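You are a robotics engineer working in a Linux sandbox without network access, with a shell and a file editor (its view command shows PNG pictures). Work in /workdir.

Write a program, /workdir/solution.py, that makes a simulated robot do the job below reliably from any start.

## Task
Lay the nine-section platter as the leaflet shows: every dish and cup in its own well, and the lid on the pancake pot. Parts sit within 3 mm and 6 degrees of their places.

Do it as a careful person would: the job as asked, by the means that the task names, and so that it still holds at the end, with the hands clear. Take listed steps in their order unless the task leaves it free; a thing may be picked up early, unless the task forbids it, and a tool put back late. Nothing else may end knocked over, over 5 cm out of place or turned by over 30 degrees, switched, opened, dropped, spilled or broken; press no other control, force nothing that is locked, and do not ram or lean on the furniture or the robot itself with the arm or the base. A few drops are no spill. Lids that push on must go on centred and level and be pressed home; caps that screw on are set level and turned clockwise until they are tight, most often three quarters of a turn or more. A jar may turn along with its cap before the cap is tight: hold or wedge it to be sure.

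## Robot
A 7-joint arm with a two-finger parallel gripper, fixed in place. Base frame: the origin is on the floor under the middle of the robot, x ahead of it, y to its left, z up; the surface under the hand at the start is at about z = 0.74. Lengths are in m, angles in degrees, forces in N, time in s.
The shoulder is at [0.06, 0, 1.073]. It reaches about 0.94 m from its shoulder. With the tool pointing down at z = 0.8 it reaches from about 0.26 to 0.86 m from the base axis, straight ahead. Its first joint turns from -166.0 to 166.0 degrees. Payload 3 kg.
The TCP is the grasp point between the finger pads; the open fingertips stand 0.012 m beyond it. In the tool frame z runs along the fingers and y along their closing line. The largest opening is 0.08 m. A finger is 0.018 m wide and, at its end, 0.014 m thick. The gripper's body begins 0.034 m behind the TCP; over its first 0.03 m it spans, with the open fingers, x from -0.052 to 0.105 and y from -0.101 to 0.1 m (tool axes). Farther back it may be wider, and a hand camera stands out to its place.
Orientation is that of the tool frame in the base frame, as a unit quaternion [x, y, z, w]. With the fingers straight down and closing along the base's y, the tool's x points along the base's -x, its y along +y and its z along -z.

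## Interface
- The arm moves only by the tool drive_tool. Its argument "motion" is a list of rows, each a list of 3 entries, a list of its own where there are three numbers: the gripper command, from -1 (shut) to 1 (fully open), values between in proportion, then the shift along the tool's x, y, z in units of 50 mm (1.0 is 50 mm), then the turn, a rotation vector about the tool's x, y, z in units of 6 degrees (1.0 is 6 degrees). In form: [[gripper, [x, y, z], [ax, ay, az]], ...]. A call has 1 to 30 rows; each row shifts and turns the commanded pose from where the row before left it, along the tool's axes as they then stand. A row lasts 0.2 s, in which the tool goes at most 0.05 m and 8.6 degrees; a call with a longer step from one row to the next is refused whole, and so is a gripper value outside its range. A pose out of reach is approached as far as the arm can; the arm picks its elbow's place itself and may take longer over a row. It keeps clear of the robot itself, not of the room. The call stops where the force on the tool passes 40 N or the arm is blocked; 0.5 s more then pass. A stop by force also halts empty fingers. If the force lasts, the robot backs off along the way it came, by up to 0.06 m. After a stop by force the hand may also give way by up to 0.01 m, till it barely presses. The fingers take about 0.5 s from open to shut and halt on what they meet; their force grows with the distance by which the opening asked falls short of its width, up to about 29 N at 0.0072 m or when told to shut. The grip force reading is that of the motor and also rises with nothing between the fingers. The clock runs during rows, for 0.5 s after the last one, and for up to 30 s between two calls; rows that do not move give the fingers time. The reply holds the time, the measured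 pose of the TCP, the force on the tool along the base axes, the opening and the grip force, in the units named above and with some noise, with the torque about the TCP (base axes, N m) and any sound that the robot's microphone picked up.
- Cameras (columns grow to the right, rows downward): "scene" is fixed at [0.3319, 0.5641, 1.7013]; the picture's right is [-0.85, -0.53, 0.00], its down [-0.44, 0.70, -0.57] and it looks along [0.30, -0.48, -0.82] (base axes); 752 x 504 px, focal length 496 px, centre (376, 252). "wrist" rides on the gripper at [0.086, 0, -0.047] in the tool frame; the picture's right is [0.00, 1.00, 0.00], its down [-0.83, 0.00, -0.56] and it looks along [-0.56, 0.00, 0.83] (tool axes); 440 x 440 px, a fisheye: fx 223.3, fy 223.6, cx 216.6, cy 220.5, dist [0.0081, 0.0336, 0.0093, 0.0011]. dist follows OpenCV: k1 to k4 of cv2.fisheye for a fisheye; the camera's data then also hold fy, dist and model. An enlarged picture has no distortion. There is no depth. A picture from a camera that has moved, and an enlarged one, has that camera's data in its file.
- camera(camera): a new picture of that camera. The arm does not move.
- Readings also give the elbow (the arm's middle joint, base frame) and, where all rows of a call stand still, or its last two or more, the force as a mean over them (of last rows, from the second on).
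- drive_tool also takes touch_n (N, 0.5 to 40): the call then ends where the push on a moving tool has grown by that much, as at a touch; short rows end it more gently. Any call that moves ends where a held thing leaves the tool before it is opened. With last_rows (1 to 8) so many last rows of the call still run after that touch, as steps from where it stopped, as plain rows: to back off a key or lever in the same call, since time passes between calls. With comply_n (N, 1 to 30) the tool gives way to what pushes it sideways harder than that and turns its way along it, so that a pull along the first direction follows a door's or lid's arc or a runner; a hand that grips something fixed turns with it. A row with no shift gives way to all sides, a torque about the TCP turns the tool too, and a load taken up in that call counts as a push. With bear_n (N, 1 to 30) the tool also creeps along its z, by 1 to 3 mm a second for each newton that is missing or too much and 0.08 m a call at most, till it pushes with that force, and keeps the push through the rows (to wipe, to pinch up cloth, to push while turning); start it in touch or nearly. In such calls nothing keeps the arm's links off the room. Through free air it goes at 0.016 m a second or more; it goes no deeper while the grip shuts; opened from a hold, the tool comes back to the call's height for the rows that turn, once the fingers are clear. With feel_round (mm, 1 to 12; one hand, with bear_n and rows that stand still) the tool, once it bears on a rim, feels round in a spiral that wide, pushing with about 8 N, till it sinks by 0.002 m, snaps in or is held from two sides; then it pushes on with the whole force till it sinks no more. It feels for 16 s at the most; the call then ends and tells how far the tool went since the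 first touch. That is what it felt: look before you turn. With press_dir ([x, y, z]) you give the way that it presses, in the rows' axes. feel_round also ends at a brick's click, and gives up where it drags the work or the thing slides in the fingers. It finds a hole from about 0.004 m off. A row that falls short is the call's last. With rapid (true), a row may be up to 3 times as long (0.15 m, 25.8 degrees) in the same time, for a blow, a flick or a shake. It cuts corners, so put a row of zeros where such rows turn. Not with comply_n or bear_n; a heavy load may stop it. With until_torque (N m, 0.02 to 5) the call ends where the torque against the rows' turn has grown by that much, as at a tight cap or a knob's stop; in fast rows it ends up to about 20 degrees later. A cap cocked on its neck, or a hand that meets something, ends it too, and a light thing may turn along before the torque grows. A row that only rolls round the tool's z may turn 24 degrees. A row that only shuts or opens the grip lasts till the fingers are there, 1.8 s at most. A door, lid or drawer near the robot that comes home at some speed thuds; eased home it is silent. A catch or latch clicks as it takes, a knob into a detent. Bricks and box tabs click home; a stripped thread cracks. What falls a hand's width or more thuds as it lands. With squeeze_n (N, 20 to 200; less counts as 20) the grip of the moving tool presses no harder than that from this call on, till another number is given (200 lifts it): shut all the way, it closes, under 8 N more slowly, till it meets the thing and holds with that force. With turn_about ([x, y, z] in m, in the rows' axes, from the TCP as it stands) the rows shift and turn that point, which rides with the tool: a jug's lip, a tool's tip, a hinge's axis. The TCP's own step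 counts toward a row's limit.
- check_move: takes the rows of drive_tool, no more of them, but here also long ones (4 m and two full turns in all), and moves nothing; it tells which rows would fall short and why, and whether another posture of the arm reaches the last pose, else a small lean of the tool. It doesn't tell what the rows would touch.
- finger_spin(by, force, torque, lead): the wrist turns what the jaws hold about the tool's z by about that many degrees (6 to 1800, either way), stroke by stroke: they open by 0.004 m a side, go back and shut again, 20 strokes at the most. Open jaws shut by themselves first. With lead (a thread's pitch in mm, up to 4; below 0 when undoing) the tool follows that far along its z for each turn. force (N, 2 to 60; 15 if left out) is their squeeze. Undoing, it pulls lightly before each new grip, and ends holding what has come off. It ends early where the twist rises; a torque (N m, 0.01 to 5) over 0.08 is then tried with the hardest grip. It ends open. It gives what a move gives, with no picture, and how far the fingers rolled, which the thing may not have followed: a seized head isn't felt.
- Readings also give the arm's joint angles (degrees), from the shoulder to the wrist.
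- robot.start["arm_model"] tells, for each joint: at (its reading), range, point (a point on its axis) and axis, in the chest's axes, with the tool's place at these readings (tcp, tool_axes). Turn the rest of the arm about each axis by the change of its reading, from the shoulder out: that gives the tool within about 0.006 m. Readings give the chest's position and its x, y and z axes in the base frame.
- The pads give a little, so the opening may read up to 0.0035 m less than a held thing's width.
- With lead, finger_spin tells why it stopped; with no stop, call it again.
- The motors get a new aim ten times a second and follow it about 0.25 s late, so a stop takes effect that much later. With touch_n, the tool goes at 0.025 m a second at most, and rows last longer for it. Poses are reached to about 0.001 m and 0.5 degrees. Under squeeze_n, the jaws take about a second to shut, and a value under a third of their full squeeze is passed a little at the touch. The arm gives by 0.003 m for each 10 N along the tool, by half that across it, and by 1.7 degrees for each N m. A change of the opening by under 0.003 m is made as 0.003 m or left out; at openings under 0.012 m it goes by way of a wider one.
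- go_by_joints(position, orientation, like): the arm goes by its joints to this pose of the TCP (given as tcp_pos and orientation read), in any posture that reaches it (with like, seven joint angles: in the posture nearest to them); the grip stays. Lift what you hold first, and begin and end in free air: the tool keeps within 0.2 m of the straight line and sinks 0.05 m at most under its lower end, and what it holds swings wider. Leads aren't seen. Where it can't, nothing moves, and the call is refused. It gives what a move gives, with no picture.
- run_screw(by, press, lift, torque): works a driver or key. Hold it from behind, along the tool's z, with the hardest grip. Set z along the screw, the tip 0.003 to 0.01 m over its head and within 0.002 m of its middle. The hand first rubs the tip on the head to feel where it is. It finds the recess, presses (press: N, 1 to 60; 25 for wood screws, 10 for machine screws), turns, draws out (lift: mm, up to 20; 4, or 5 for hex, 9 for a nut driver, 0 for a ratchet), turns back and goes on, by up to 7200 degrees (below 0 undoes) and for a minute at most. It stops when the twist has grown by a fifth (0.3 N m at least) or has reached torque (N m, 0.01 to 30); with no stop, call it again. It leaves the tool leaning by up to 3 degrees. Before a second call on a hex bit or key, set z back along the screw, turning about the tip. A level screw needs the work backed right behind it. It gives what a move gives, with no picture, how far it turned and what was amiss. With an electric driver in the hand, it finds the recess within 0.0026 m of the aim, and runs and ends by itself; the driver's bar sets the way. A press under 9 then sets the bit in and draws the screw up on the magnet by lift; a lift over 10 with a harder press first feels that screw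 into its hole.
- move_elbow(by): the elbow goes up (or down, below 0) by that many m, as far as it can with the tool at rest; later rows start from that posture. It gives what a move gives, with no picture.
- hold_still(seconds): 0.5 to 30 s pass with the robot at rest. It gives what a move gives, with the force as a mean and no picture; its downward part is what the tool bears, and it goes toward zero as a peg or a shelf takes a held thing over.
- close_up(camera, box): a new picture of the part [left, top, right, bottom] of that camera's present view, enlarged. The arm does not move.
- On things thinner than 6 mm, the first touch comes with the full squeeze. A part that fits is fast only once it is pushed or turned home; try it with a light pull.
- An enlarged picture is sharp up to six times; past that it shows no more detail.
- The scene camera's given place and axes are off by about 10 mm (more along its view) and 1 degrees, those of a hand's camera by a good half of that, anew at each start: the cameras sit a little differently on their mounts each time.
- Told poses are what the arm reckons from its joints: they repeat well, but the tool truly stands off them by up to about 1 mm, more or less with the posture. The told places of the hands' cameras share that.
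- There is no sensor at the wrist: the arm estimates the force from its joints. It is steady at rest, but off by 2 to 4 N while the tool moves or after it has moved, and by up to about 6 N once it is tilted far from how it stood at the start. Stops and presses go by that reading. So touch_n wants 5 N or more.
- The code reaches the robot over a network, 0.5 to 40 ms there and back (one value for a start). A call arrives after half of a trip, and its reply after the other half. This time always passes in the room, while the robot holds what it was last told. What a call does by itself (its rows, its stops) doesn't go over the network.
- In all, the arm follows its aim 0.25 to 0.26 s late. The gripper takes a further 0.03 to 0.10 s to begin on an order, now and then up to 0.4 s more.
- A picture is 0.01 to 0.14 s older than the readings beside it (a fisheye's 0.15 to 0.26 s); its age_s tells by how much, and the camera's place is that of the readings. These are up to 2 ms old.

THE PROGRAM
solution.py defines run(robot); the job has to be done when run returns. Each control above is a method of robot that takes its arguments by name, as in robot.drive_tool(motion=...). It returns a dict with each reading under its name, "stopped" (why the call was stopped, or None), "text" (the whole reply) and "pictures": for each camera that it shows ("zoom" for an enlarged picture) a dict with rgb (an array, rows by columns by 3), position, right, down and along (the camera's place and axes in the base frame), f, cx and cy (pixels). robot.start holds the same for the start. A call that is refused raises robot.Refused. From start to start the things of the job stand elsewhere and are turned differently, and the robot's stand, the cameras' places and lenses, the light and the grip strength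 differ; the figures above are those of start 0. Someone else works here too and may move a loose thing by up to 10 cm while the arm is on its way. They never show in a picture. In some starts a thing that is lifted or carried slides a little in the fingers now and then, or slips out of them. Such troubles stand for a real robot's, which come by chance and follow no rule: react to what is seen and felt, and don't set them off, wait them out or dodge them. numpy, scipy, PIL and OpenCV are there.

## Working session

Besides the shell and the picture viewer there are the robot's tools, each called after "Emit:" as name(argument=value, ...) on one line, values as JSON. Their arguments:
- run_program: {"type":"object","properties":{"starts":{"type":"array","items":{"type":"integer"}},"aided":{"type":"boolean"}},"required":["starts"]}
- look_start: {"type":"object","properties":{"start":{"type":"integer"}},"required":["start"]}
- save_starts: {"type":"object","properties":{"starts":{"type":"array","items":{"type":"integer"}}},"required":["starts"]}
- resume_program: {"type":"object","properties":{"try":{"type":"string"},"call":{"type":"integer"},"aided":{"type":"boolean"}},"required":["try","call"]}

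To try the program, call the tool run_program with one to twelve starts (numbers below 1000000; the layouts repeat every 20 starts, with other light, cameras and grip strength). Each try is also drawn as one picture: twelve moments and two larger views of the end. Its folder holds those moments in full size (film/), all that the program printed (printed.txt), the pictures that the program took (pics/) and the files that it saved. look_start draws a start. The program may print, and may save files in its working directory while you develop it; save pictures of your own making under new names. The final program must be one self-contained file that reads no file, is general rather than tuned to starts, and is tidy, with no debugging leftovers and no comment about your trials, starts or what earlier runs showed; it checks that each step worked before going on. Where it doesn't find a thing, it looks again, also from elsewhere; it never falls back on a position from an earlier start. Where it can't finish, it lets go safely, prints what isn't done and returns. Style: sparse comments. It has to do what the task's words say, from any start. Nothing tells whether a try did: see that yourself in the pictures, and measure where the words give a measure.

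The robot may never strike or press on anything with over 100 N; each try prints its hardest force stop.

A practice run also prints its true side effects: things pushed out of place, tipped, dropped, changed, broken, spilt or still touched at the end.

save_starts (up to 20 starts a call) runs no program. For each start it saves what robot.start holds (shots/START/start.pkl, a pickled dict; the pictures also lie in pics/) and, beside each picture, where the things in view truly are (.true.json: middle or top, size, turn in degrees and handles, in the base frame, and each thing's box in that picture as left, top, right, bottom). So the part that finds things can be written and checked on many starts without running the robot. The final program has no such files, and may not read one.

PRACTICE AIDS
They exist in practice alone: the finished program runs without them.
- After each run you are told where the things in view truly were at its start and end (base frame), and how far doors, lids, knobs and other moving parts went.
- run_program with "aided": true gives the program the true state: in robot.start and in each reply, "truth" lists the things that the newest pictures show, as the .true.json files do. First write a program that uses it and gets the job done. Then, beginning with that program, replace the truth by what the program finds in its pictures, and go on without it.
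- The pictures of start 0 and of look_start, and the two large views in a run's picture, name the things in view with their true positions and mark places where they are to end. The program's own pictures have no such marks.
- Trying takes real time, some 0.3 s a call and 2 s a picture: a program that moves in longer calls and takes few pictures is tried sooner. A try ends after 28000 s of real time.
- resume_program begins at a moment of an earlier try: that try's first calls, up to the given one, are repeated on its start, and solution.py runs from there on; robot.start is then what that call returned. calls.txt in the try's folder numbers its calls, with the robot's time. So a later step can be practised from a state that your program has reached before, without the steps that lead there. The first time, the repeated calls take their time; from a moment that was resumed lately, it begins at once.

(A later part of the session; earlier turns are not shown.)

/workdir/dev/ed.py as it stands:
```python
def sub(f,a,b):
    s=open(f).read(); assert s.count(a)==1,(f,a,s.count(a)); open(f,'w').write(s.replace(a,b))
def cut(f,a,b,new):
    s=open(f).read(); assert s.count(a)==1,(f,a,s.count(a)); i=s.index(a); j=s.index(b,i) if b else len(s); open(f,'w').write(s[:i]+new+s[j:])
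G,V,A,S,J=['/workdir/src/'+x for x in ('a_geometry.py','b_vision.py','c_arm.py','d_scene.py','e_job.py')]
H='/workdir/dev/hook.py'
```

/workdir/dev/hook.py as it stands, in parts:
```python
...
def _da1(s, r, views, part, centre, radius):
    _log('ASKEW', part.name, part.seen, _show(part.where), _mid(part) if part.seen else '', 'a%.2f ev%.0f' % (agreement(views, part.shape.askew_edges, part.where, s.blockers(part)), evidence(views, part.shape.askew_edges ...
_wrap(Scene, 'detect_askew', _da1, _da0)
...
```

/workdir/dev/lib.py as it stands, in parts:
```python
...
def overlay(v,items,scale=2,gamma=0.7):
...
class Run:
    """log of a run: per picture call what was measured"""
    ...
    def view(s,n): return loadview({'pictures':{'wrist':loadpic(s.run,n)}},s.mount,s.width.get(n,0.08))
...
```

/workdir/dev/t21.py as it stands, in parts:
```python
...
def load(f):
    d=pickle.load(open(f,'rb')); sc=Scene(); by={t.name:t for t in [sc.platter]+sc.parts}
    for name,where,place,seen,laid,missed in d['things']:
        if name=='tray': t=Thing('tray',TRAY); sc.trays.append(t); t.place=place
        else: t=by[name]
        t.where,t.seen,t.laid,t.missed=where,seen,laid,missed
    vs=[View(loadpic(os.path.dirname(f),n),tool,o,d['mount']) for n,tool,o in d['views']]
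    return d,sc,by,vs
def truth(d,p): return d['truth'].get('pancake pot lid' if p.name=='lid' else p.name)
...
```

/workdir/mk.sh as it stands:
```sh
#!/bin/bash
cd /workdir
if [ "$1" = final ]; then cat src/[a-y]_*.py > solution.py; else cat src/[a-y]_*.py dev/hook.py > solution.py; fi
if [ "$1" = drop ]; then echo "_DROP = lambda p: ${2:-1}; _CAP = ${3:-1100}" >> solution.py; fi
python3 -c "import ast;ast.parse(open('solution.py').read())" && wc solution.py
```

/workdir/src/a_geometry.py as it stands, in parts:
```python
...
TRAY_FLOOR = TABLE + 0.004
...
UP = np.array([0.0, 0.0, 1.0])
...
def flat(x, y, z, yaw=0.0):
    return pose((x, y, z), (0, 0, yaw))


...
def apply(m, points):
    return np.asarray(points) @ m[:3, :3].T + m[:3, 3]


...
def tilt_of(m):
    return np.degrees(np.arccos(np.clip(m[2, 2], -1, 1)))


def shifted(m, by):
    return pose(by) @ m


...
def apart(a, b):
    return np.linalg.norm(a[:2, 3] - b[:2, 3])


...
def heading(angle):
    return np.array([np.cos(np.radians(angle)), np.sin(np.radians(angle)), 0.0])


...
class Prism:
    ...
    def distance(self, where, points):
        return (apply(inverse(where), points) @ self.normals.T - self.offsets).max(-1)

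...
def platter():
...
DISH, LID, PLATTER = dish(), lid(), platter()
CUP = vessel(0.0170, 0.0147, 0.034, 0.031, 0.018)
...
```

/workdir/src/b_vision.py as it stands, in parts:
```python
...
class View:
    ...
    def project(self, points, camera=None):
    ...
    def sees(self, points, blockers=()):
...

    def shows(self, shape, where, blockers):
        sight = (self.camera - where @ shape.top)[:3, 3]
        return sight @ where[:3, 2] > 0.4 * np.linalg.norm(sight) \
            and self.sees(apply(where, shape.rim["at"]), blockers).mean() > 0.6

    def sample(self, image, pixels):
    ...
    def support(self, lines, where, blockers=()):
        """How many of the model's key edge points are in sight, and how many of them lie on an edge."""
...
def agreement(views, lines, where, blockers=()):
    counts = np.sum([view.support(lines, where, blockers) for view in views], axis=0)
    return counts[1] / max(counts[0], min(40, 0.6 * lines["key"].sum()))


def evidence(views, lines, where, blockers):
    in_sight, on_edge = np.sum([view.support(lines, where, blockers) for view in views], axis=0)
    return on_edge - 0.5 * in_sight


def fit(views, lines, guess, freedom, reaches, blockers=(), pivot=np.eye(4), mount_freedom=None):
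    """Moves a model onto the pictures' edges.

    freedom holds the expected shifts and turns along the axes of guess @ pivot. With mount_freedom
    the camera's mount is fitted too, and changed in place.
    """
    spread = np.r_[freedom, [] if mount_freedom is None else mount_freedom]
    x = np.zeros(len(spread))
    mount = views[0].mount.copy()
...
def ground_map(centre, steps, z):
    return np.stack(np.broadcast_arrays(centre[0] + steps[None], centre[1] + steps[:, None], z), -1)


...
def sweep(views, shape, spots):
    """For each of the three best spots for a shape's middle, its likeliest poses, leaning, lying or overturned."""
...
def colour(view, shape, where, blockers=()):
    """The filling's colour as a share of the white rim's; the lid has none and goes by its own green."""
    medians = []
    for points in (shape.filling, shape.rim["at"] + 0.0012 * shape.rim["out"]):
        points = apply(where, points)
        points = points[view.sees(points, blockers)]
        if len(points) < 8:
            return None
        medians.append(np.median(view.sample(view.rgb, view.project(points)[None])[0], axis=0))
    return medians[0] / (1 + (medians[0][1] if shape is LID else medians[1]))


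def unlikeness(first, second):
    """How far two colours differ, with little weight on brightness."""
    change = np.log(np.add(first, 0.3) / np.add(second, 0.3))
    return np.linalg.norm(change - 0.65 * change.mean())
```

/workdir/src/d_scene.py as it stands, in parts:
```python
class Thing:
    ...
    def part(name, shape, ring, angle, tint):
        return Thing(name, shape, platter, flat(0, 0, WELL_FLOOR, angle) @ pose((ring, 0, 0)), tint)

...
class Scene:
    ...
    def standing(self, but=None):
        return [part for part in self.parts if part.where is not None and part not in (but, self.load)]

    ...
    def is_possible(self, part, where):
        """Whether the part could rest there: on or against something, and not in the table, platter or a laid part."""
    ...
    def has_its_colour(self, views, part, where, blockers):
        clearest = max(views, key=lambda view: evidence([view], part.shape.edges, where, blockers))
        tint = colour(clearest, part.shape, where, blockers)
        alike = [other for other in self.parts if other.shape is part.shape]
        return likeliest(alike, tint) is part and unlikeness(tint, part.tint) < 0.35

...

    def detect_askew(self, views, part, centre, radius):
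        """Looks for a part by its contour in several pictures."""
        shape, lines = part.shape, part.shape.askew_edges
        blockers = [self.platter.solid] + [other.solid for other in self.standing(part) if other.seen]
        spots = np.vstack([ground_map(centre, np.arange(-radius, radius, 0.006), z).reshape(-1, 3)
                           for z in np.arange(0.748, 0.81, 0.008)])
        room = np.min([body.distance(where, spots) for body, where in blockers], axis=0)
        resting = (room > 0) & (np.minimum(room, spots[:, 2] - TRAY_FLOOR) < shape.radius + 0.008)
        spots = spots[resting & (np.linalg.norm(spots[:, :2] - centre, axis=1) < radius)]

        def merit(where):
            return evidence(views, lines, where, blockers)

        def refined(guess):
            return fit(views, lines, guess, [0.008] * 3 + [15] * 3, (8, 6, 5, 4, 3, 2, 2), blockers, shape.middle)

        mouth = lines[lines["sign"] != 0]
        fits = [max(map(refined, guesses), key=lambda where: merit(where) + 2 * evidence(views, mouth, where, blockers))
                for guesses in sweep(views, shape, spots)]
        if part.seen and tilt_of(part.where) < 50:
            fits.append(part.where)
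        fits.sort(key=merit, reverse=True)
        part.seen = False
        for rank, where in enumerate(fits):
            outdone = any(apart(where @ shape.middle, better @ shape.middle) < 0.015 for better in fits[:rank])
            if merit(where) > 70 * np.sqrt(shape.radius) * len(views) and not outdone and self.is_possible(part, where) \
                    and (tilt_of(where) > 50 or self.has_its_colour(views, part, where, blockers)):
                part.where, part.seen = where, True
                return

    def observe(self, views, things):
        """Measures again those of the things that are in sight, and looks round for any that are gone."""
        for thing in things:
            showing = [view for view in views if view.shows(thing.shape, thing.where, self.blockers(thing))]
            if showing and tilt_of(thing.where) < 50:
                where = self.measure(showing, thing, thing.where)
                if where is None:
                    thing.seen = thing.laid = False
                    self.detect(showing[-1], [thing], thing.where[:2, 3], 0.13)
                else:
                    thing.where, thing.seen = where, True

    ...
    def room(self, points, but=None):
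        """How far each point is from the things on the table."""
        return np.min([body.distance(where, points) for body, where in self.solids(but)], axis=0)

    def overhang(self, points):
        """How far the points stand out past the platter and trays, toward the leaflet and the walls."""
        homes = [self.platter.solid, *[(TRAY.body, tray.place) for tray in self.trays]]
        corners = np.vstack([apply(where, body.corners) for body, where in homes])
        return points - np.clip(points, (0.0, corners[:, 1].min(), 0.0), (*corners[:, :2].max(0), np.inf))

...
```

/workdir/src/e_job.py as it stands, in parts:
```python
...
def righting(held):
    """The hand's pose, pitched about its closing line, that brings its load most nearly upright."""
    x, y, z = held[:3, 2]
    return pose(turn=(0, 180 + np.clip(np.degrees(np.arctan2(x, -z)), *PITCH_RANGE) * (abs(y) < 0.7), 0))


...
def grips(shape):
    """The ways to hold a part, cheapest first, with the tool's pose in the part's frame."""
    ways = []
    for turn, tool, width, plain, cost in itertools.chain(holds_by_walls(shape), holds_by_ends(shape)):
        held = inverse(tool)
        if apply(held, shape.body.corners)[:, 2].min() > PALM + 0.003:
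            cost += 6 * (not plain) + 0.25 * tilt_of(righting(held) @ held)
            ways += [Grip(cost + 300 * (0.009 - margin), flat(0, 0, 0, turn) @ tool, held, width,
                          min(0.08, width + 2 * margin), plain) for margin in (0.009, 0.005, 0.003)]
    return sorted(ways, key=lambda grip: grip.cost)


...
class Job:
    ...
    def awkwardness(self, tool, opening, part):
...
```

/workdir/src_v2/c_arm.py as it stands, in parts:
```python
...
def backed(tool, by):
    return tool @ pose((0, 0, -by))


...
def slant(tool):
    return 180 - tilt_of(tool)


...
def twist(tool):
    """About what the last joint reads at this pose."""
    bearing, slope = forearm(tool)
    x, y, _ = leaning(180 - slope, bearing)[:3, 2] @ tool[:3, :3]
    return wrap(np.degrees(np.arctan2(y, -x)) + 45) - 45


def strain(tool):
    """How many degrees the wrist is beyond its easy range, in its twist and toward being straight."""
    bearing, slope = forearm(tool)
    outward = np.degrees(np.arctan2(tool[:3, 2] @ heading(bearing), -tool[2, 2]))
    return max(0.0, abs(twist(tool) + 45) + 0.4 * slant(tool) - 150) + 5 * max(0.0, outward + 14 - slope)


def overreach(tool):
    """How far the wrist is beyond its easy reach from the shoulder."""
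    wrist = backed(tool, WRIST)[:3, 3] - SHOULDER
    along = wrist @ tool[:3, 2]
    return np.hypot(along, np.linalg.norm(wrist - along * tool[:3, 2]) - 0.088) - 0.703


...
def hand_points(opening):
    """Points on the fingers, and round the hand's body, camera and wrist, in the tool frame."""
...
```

View /workdir/dev/o.png

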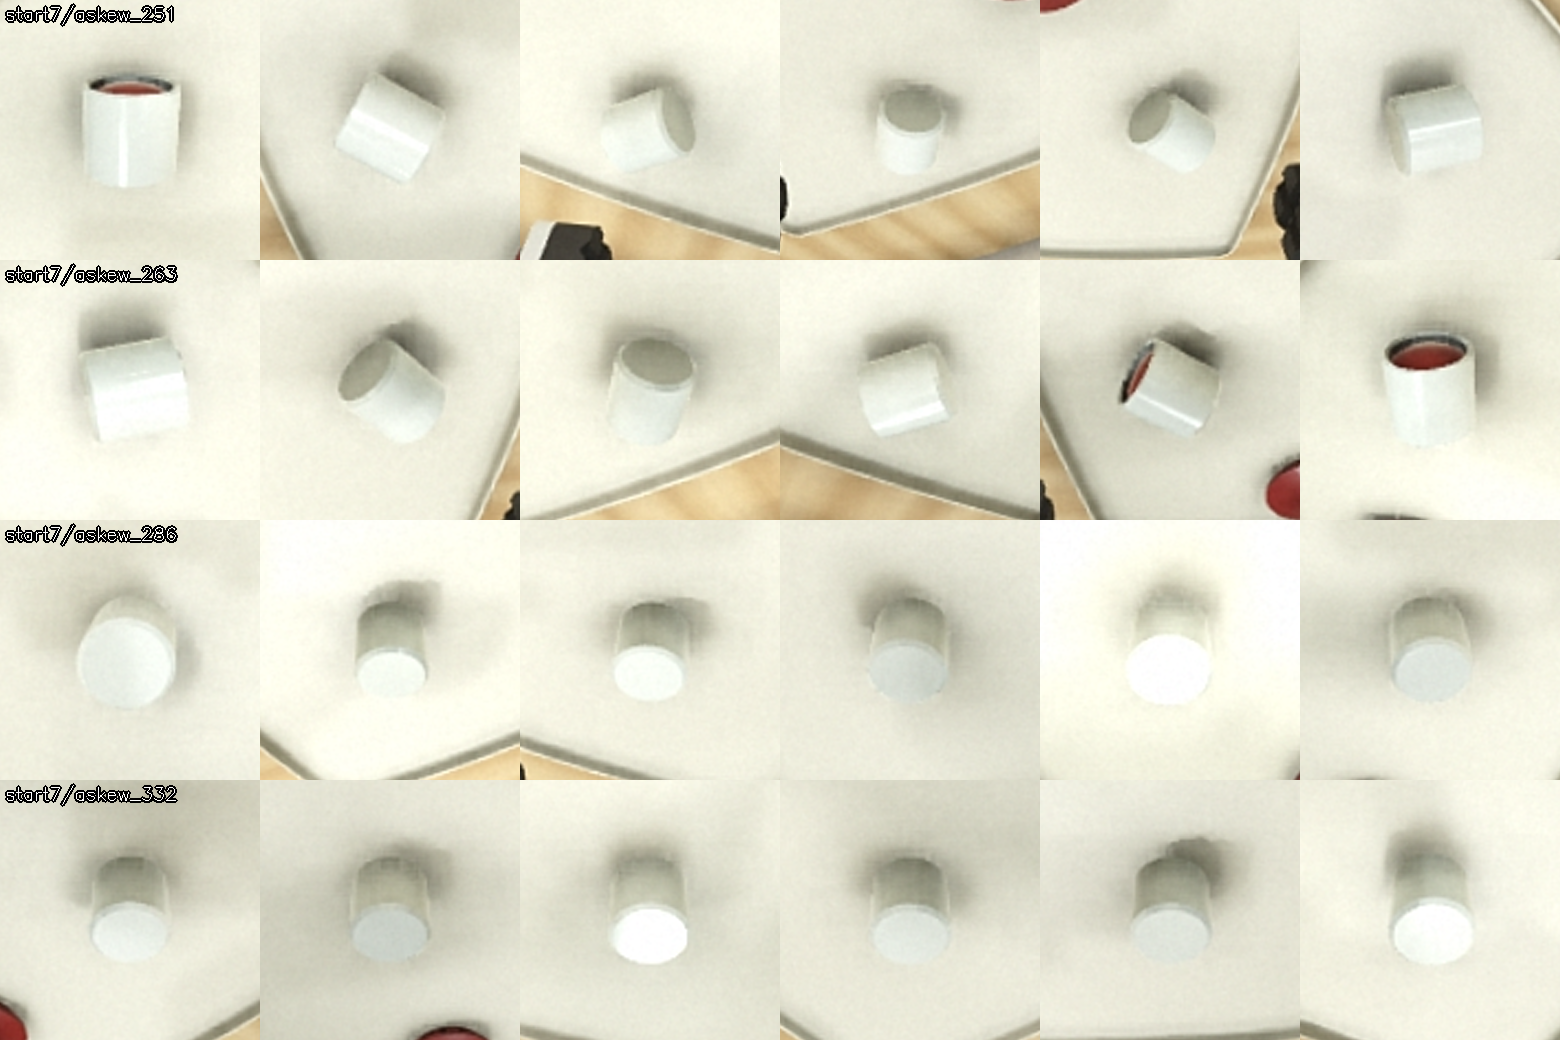

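```bash
cd /workdir; cat > dev/t27.py <<'EOF'
from t21 import *
class R: start=dict(tcp_pos=[0.4,0,1.04],orientation=[0,1,0,0],width=0.08,stopped=None)
def job(f):
    d,sc,by,vs=load(f); j=Job(R); j.scene=sc; j.arm.tool=j.arm.aim=d['tool']; return d,j,by[d['part']]
if __name__=='__main__':
  for a in sys.argv[1:]:
    d,j,p=job('runs/'+a+'.pkl'); rows={}
    for g in grips(p.shape):
        t=p.where@g.tool
        if slant(t)>45: continue
        pitch=round(np.degrees(np.arctan2(g.held[0,2],-g.held[2,2]))); aw=j.awkwardness(t,g.opening,p); c=g.cost+0.1*slant(t)+aw
        pts=np.vstack([apply(backed(t,by),hand_points(g.opening)) for by in (0,0.012,0.03,0.06)])
        if abs(g.held[1,2])<0.5 and (pitch not in rows or c<rows[pitch][0]): rows[pitch]=(c,g.cost,aw,slant(t),strain(t),twist(t),1000*j.scene.room(pts,p).min(),1000*(pts[:,2].min()-TRAY_FLOOR),1000*overreach(t),1000*np.abs(j.scene.overhang(pts)).max())
    print(a)
    for k in sorted(rows):
        if 40<k<120: print('  pitch',k,'cost %.1f own %.1f awk %.1f slant %.0f strain %.0f tw %.0f room %.1f floor %.1f reach %.0f overhang %.0f'%rows[k])
EOF
python3 dev/t27.py 014_start7/pick_385 014_start7/pick_408 014_start1/pick_219 014_start1/pick_374
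```

```text
014_start7/pick_385
  pitch 50 cost 93.9 own 6.0 awk 84.1 slant 39 strain 2 tw 92 room -12.8 floor -24.1 reach -127 overhang 4
  pitch 60 cost 59.3 own 8.5 awk 47.7 slant 31 strain 0 tw 79 room -12.0 floor -10.5 reach -138 overhang 0
  pitch 70 cost 55.9 own 11.0 awk 43.0 slant 19 strain 0 tw 62 room -10.4 floor 0.3 reach -102 overhang 16
  pitch 80 cost 31.8 own 13.5 awk 17.4 slant 9 strain 0 tw 51 room -2.3 floor 1.6 reach -83 overhang 21
  pitch 90 cost 18.2 own 16.0 awk 1.9 slant 2 strain 0 tw 44 room 15.8 floor 2.8 reach -60 overhang 27
  pitch 100 cost 24.8 own 18.5 awk 5.2 slant 12 strain 0 tw 39 room 29.6 floor 0.8 reach -21 overhang 46
  pitch 110 cost 53.5 own 22.8 awk 28.2 slant 25 strain 0 tw 25 room 5.3 floor -6.5 reach -23 overhang 38
014_start7/pick_408
  pitch 50 cost 163.3 own 6.0 awk 153.1 slant 42 strain 0 tw -139 room -9.9 floor -27.5 reach -66 overhang 134
  pitch 60 cost 70.7 own 8.5 awk 59.0 slant 32 strain 0 tw -137 room -8.7 floor -9.1 reach -88 overhang 98
  pitch 70 cost 23.0 own 12.8 awk 7.9 slant 23 strain 0 tw -121 room 7.1 floor 0.2 reach -62 overhang 66
  pitch 80 cost 18.8 own 15.3 awk 2.1 slant 14 strain 0 tw -116 room 18.8 floor 1.4 reach -77 overhang 19
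  pitch 90 cost 17.9 own 16.0 awk 1.0 slant 9 strain 0 tw -110 room 25.1 floor 2.1 reach -91 overhang 0
  pitch 100 cost 20.4 own 18.5 awk 0.9 slant 11 strain 0 tw -100 room 4.5 floor 2.8 reach -154 overhang 0
  pitch 110 cost 24.1 own 21.0 awk 1.2 slant 20 strain 0 tw -85 room 7.7 floor 1.5 reach -160 overhang 0
014_start1/pick_219
  pitch 50 cost 143.6 own 6.0 awk 133.3 slant 43 strain 6 tw -184 room 0.4 floor -28.1 reach -3 overhang 108
  pitch 60 cost 36.2 own 8.5 awk 24.8 slant 29 strain 11 tw -194 room 1.4 floor -4.0 reach -29 overhang 72
  pitch 70 cost 17.4 own 11.0 awk 4.4 slant 20 strain 8 tw -195 room 8.9 floor 1.7 reach -66 overhang 28
  pitch 80 cost 16.9 own 13.5 awk 2.3 slant 10 strain 5 tw -196 room 25.5 floor 3.0 reach -101 overhang 0
  pitch 90 cost 18.8 own 16.0 awk 2.3 slant 5 strain 6 tw -199 room 34.9 floor 4.2 reach -133 overhang 0
  pitch 100 cost 25.1 own 18.5 awk 5.3 slant 12 strain 15 tw -205 room 24.9 floor 2.3 reach -174 overhang 0
  pitch 110 cost 34.8 own 21.0 awk 11.6 slant 22 strain 31 tw -217 room 14.5 floor 1.1 reach -195 overhang 0
014_start1/pick_374
  pitch 50 cost 132.7 own 6.0 awk 122.7 slant 39 strain 0 tw -133 room 2.3 floor -22.5 reach -89 overhang 120
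  pitch 60 cost 35.9 own 8.5 awk 24.5 slant 29 strain 0 tw -129 room -1.4 floor -3.8 reach -106 overhang 83
  pitch 70 cost 23.9 own 12.8 awk 9.0 slant 21 strain 0 tw -112 room 4.0 floor -0.3 reach -72 overhang 56
  pitch 80 cost 15.7 own 13.5 awk 1.2 slant 10 strain 0 tw -114 room 2.8 floor 3.2 reach -131 overhang 4
  pitch 90 cost 17.2 own 16.0 awk 0.7 slant 5 strain 0 tw -102 room 4.9 floor 4.5 reach -139 overhang 0
  pitch 100 cost 20.7 own 18.5 awk 1.0 slant 12 strain 0 tw -87 room 6.4 floor 2.6 reach -146 overhang 0
  pitch 110 cost 24.8 own 21.0 awk 1.6 slant 22 strain 0 tw -74 room 6.5 floor 1.4 reach -147 overhang 0
```

```bash
cd /workdir; cat > dev/t28.py <<'EOF'
# cache of the best fits per place for all dumps, with the chance level
from t21 import *
def one(f):
    cv2.setNumThreads(1)
    d,sc,by,vs=load(f); p=by[d['part']]; T=truth(d,p); shape=p.shape; lines=shape.askew_edges; centre,radius=d['centre'],d['radius']
    blockers = [sc.platter.solid] + [o.solid for o in sc.standing(p) if o.seen]
    spots = np.vstack([ground_map(centre, np.arange(-radius, radius, 0.006), z).reshape(-1, 3) for z in np.arange(0.748, 0.81, 0.008)])
    room = np.min([body.distance(where, spots) for body, where in blockers], axis=0)
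    resting = (room > 0) & (np.minimum(room, spots[:, 2] - TRAY_FLOOR) < shape.radius + 0.008)
    spots = spots[resting & (np.linalg.norm(spots[:, :2] - centre, axis=1) < radius)]
    return f,[[fit(vs, lines, g, [0.008] * 3 + [15] * 3, (8, 6, 5, 4, 3, 2, 2), blockers, shape.middle) for g in gs] for gs in sweep(vs,shape,spots)]
if __name__=='__main__':
  import multiprocessing
  with multiprocessing.Pool(2) as pool: pickle.dump(dict(pool.map(one,sorted(glob.glob('runs/01[24]*/askew*')),1)),open('dev/fits.pkl','wb'))
EOF
OMP_NUM_THREADS=1 OPENBLAS_NUM_THREADS=1 python3 dev/t28.py; ls -la dev/fits.pkl
```

```text
-rw-r--r-- 1 agent agent 304794 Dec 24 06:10 dev/fits.pkl
```

```bash
cd /workdir; cat > dev/t29.py <<'EOF'
from t21 import *
F=pickle.load(open('dev/fits.pkl','rb'))
def stats(vs,lines,w,bl):
    n,k=np.sum([v.support(lines,w,bl) for v in vs],0)
    ch=[np.sum([v.support(lines,shifted(w,0.007*(heading(a)+(0.7 if a%120 else -0.7)*UP)),bl) for v in vs],0) for a in range(0,360,60)]
    ch=np.sum(ch,0); return n,k/max(n,1),ch[1]/max(ch[0],1)
def tinted(vs,p,w,bl):
    s=0
    for v in vs:
        sight=(v.camera-w@p.shape.top)[:3,3]; c=sight@w[:3,2]/np.linalg.norm(sight)
        t=colour(v,p.shape,w,bl) if c>0.25 else None
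        if t is not None: s+=c*(unlikeness(t,1.0)-unlikeness(t,p.tint))
    return s
tr=[];fa=[]
for f,places in F.items():
    d,sc,by,vs=load(f); p=by[d['part']]; T=truth(d,p); lines=p.shape.askew_edges; mouth=lines[lines['sign']!=0]
    bl=[sc.platter.solid] + [o.solid for o in sc.standing(p) if o.seen]; got=False
    for ws in places:
        sc_=[evidence(vs,lines,w,bl)+2*evidence(vs,mouth,w,bl)+(200*tinted(vs,p,w,bl) if p.shape is not LID else 0) for w in ws]; w=ws[int(np.argmax(sc_))]
        e=1000*np.linalg.norm(apply(w,p.shape.height/2*UP)-T['centre']) if T else 999
        n,a,c=stats(vs,lines,w,bl)
        other=max([s for s,u in zip(sc_,ws) if u[:3,2]@w[:3,2]<-0.8] or [-999])
        row=((a-c)*np.sqrt(n),'%s %-9s v%d t%3.0f/%s e%3.0f n%4d a%.2f ch%.2f ev%4.0f flip margin %.0f'%(f[7:-4].replace('_start','s').replace('askew_',''),p.name[:9],len(vs),tilt_of(w),T and T['tilt'],e,n,a,c,n*(a-.5),max(sc_)-other))
        if e<5 and not got: tr.append(row); got=True
        elif e>25 and sc.is_possible(p,w) and (tilt_of(w)>50 or sc.has_its_colour(vs,p,w,bl)): fa.append(row)
    if not got and T and np.linalg.norm(np.array(T['centre'][:2])-d['centre'])<d['radius']-0.01: print('MISSED',f,T['tilt'],len(vs),T['centre'],d['centre'])
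for r in sorted(tr)[:22]: print('T %.1f %s'%r)
for r in sorted(fa)[::-1][:12]: print('F %.1f %s'%r)
print(sorted(int(r[1].split()[-1]) for r in tr))
EOF
python3 dev/t29.py
```

```text
T 6.7 4s7/644 chilli pa v3 t168/180 e  5 n 287 a0.56 ch0.16 ev  16 flip margin 629
T 7.5 4s7/662 chilli pa v3 t177/180 e  1 n 300 a0.65 ch0.22 ev  44 flip margin 625
T 8.1 4s7/576 chilli pa v3 t177/180 e  1 n 300 a0.70 ch0.23 ev  61 flip margin 615
T 8.2 4s7/338 chilli pa v3 t178/180 e  1 n 300 a0.70 ch0.23 ev  60 flip margin 631
T 8.9 4s7/332 chilli pa v6 t179/180 e  1 n 602 a0.52 ch0.15 ev  11 flip margin 1098
T 8.9 2s3/343 bean past v3 t 91/90 e  1 n 250 a0.78 ch0.21 ev  70 flip margin 9
T 9.4 4s7/558 chilli pa v3 t179/180 e  2 n 299 a0.71 ch0.16 ev  62 flip margin 658
T 9.5 4s7/316 chilli pa v3 t179/180 e  2 n 299 a0.72 ch0.17 ev  67 flip margin 694
T 9.6 4s7/350 chilli pa v6 t179/180 e  2 n 602 a0.55 ch0.16 ev  31 flip margin 1123
T 9.9 4s7/286 chilli pa v6 t179/180 e  1 n 597 a0.55 ch0.15 ev  32 flip margin 1180
T 10.1 4s7/602 chilli pa v6 t179/180 e  1 n 598 a0.56 ch0.14 ev  34 flip margin 1171
T 10.2 4s7/588 chilli pa v6 t179/180 e  1 n 596 a0.58 ch0.16 ev  46 flip margin 1155
T 10.2 4s7/674 chilli pa v6 t179/180 e  1 n 596 a0.58 ch0.16 ev  46 flip margin 1157
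T 10.3 2s0/767 bean past v3 t 93/90 e  3 n 282 a0.83 ch0.22 ev  93 flip margin 50
T 10.3 4s7/656 chilli pa v6 t179/180 e  1 n 598 a0.55 ch0.13 ev  31 flip margin 1162
T 10.3 4s7/251 chilli pa v6 t 88/90 e  1 n 584 a0.60 ch0.17 ev  59 flip margin 153
T 10.4 4s7/263 chilli pa v6 t 89/90 e  1 n 609 a0.60 ch0.18 ev  62 flip margin 156
T 10.5 4s7/516 chilli pa v6 t179/180 e  1 n 599 a0.57 ch0.14 ev  41 flip margin 1162
T 10.5 2s0/674 bean past v3 t 93/90 e  3 n 280 a0.85 ch0.22 ev  97 flip margin 51
T 10.7 2s3/525 mustard c v3 t 88/90 e  1 n 328 a0.90 ch0.31 ev 132 flip margin 134
T 10.8 4s7/570 chilli pa v6 t179/180 e  1 n 599 a0.58 ch0.14 ev  48 flip margin 1160
T 11.8 4s1/216 bean past v6 t 89/90 e  1 n 584 a0.68 ch0.19 ev 106 flip margin 181
F 5.7 2s3/223 cabbage d v6 t180/13 e131 n 598 a0.51 ch0.28 ev   9 flip margin 148
F 4.8 2s3/525 mustard c v3 t111/90 e267 n 255 a0.61 ch0.31 ev  29 flip margin 95
F 4.4 2s0/148 beef dish v6 t 71/30 e143 n 814 a0.38 ch0.22 ev-101 flip margin 261
F 4.3 4s7/292 chilli pa v3 t136/180 e466 n 242 a0.55 ch0.27 ev  11 flip margin 410
F 4.1 2s0/755 bean past v3 t135/90 e397 n 256 a0.56 ch0.30 ev  15 flip margin 62
F 4.0 2s0/749 bean past v6 t114/90 e 45 n 581 a0.39 ch0.23 ev -62 flip margin 490
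F 4.0 4s7/310 chilli pa v3 t129/180 e685 n 239 a0.57 ch0.32 ev  18 flip margin 407
F 3.9 2s0/148 beef dish v6 t 70/30 e153 n 803 a0.31 ch0.17 ev-156 flip margin 376
F 3.6 4s7/304 chilli pa v3 t150/180 e596 n 226 a0.49 ch0.25 ev  -2 flip margin 117
F 3.4 4s7/608 chilli pa v3 t 94/180 e476 n 262 a0.47 ch0.26 ev  -7 flip margin 56
F 3.4 4s1/360 mustard c v6 t118/90 e124 n 241 a0.51 ch0.30 ev   3 flip margin 520
F 3.3 4s7/638 chilli pa v3 t 73/180 e797 n 257 a0.36 ch0.16 ev -35 flip margin 3
[9, 16, 20, 39, 50, 51, 69, 90, 134, 153, 156, 181, 219, 250, 255, 269, 270, 280, 289, 302, 311, 335, 339, 348, 382, 386, 615, 625, 629, 631, 639, 658, 694, 774, 798, 872, 916, 967, 973, 992, 1000, 1003, 1098, 1123, 1155, 1157, 1160, 1162, 1162, 1171, 1180]
```

```bash
cd /workdir; cat > dev/t30.py <<'EOF'
from t21 import *
R=Run('runs/014_start7'); ims=[]
for n,w in ((286,flat(.6585,.2062,.7632)),(296,flat(.5887,.1177,.7702))):
    v=R.view(n); im=overlay(v,[(CUP.edges,w)],scale=3,gamma=1); u=(v.project(w[:3,3]+0.03*UP)*3).astype(int)
    im=cv2.copyMakeBorder(im,200,200,200,200,0); ims.append(im[u[1]:u[1]+400,u[0]:u[0]+400]); print(colour(v,CUP,w))
cv2.imwrite('dev/o.png',np.hstack(ims))
EOF
python3 dev/t30.py
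```

```text
[1.2  0.39 0.36]
[1.22 0.52 0.49]
```

View /workdir/dev/o.png

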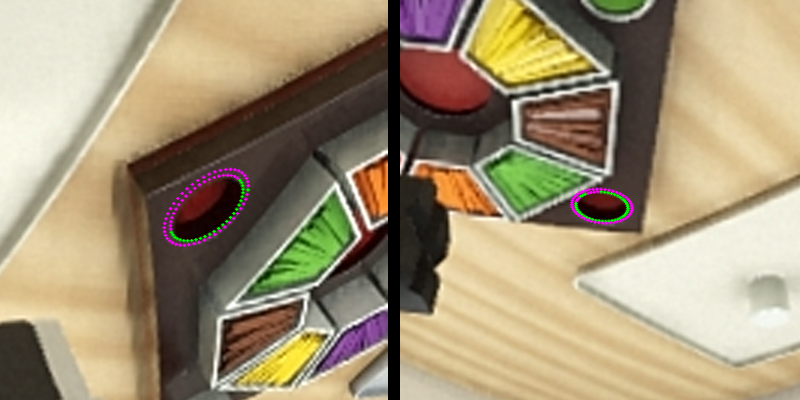

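```bash
cd /workdir; cat > dev/e7.py <<'EOF'
from ed import *
sub(V,'''def fit(views, lines, guess,''','''def distinctness(views, lines, where, blockers):
    """By how many times its spread by chance the model agrees better with the pictures here than close by."""
    in_sight = sum(view.support(lines, where, blockers)[0] for view in views)
    beside = [agreement(views, lines, shifted(where, 0.007 * heading(60 * k) + 0.005 * (-1) ** k * UP), blockers)
              for k in range(6)]
    return (agreement(views, lines, where, blockers) - np.mean(beside)) * np.sqrt(in_sight)


def fit(views, lines, guess,''')
sub(V,'''    return medians[0] / (1 + (medians[0][1] if shape is LID else medians[1]))
''','''    if shape is LID:
        return medians[0] / (1 + medians[0][1])
    return medians[0] / medians[1].clip(1) if medians[1].mean() > 0.4 * np.percentile(view.rgb, 90) else None
''')
sub(V,'''    def shows(self, shape, where, blockers):
        sight = (self.camera - where @ shape.top)[:3, 3]
        return sight @ where[:3, 2] > 0.4 * np.linalg.norm(sight) \\
            and self.sees(apply(where, shape.rim["at"]), blockers).mean() > 0.6
''','''    def squareness(self, shape, where):
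        """The cosine of the angle at which the shape's top is seen."""
        sight = (self.camera - where @ shape.top)[:3, 3]
        return sight @ where[:3, 2] / np.linalg.norm(sight)

    def shows(self, shape, where, blockers):
        return self.squareness(shape, where) > 0.4 and self.sees(apply(where, shape.rim["at"]), blockers).mean() > 0.6
''')
cut(S,'    def detect_askew(self','    def observe(self','''    def detect_askew(self, views, part, centre, radius):
        """Looks for a part by its contour in several pictures."""
        shape, lines = part.shape, part.shape.askew_edges
        blockers = [self.platter.solid] + [other.solid for other in self.standing(part) if other.seen]
        spots = np.vstack([ground_map(centre, np.arange(-radius, radius, 0.006), z).reshape(-1, 3)
                           for z in np.arange(0.748, 0.81, 0.008)])
        room = np.min([body.distance(where, spots) for body, where in blockers], axis=0)
        resting = (room > 0) & (np.minimum(room, spots[:, 2] - TRAY_FLOOR) < shape.radius + 0.008)
        spots = spots[resting & (np.linalg.norm(spots[:, :2] - centre, axis=1) < radius)]

        def merit(where):
            """The ends have one contour; the mouth is told by its inner edge and its colour."""
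            total = evidence(views, lines, where, blockers) + 2 * evidence(views, lines[lines["sign"] != 0], where, blockers)
            for view in views:
                square, tint = view.squareness(shape, where), colour(view, shape, where, blockers)
                if square > 0.25 and tint is not None and shape is not LID:
                    total += 200 * square * (unlikeness(tint, 1.0) - unlikeness(tint, part.tint))
            return total

        fits = [max((fit(views, lines, guess, [0.008] * 3 + [15] * 3, (8, 6, 5, 4, 3, 2, 2), blockers, shape.middle)
                     for guess in guesses), key=merit) for guesses in sweep(views, shape, spots)]
        if part.seen and tilt_of(part.where) < 50:
            fits.append(part.where)
        fits.sort(key=merit, reverse=True)
        part.seen = False
        for rank, where in enumerate(fits):
            outdone = any(apart(where @ shape.middle, better @ shape.middle) < 0.015 for better in fits[:rank])
            if not outdone and distinctness(views, lines, where, blockers) > 6.5 and self.is_possible(part, where) \\
                    and (tilt_of(where) > 50 or self.has_its_colour(views, part, where, blockers)):
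                part.where, part.seen = where, True
                return

''')
sub(J,'''            cost += 6 * (not plain) + 0.25 * tilt_of(righting(held) @ held)
''','''            left = tilt_of(righting(held) @ held)
            cost += 6 * (not plain) + 0.2 * left + 10 * (left > 0.75 * tipping)
''')
sub(J,'''    ways = []
''','''    ways, tipping = [], np.degrees(np.arctan2(shape.body.offsets[0], shape.height / 2))
''')
sub(H,"'a%.2f ev%.0f' % (agreement(views, part.shape.askew_edges, part.where, s.blockers(part)), evidence(views,","'a%.2f d%.1f' % (agreement(views, part.shape.askew_edges, part.where, s.blockers(part)), distinctness(views,")
EOF
cd dev; python3 e7.py; cd ..; OMP_NUM_THREADS=1 OPENBLAS_NUM_THREADS=1 python3 dev/t21.py '014_start7/askew_[23]*' '012_start0/askew_[1-5]*' '012_start3/askew_[1-3]*'| cut -c1-100
```

```text
2s0/110 egg yolk  v6 t20  off 15 FOUND t20 e1 25s
2s0/148 beef dish v6 t30  off 17 FOUND t30 e1 26s
2s0/225 cabbage d v6 t32  off 11 FOUND t32 e1 25s
2s0/263 pepper di v6 t34  off 34 FOUND t33 e1 24s
2s0/311 mushroom  v6 t13  off  6 FOUND t13 e1 24s
2s0/350 bean past v6 t77  off 26 FOUND t78 e1 12s
2s0/392 bean past v6 t90  off 20 FOUND t91 e1 12s
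2s0/432 pesto cup v6 t0   off 22 FOUND t1 e2 11s
2s0/533 pancake p v6 t90  off 55 FOUND t90 e1 22s
2s0/539 pancake p v3 t90  off191 FOUND t89 e2 24s
2s0/590 lid       v6 t41  off 22 FOUND t42 e2 7s
2s3/157 beef dish v6 t0   off 20 FOUND t0 e1 27s
2s3/223 cabbage d v6 t13  off 27 FOUND t14 e1 27s
2s3/289 mushroom  v6 t30  off 24 FOUND t31 e1 26s
2s3/337 bean past v6 t90  off 50 FOUND t92 e1 13s
2s3/343 bean past v3 t90  off170 FOUND t90 e1 12s
2s3/359 bean past v6 t90  off166 - 13s
4s7/251 chilli pa v6 t90  off 64 FOUND t88 e1 11s
4s7/263 chilli pa v6 t90  off  1 FOUND t89 e1 5s
4s7/286 chilli pa v6 t180 off 25 FOUND t179 e1 11s
4s7/292 chilli pa v3 t180 off333 - 13s
4s7/298 chilli pa v3 t180 off386 - 12s
4s7/304 chilli pa v3 t180 off633 - 12s
4s7/310 chilli pa v3 t180 off663 - 11s
4s7/316 chilli pa v3 t180 off 34 FOUND t179 e2 11s
4s7/332 chilli pa v6 t180 off  1 FOUND t179 e1 5s
4s7/338 chilli pa v3 t180 off198 FOUND t178 e1 11s
4s7/350 chilli pa v6 t180 off  1 FOUND t179 e2 5s
4s7/371 mustard c v6 t90  off 90 FOUND t89 e1 14s
4s7/383 mustard c v6 t90  off  1 FOUND t89 e1 5s
```

```bash
cd /workdir; ./mk.sh; df -h /workdir | tail -1
```

```text
 1563  8899 76109 solution.py
/dev/vda        252G  2.6G   79G   4% /
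```

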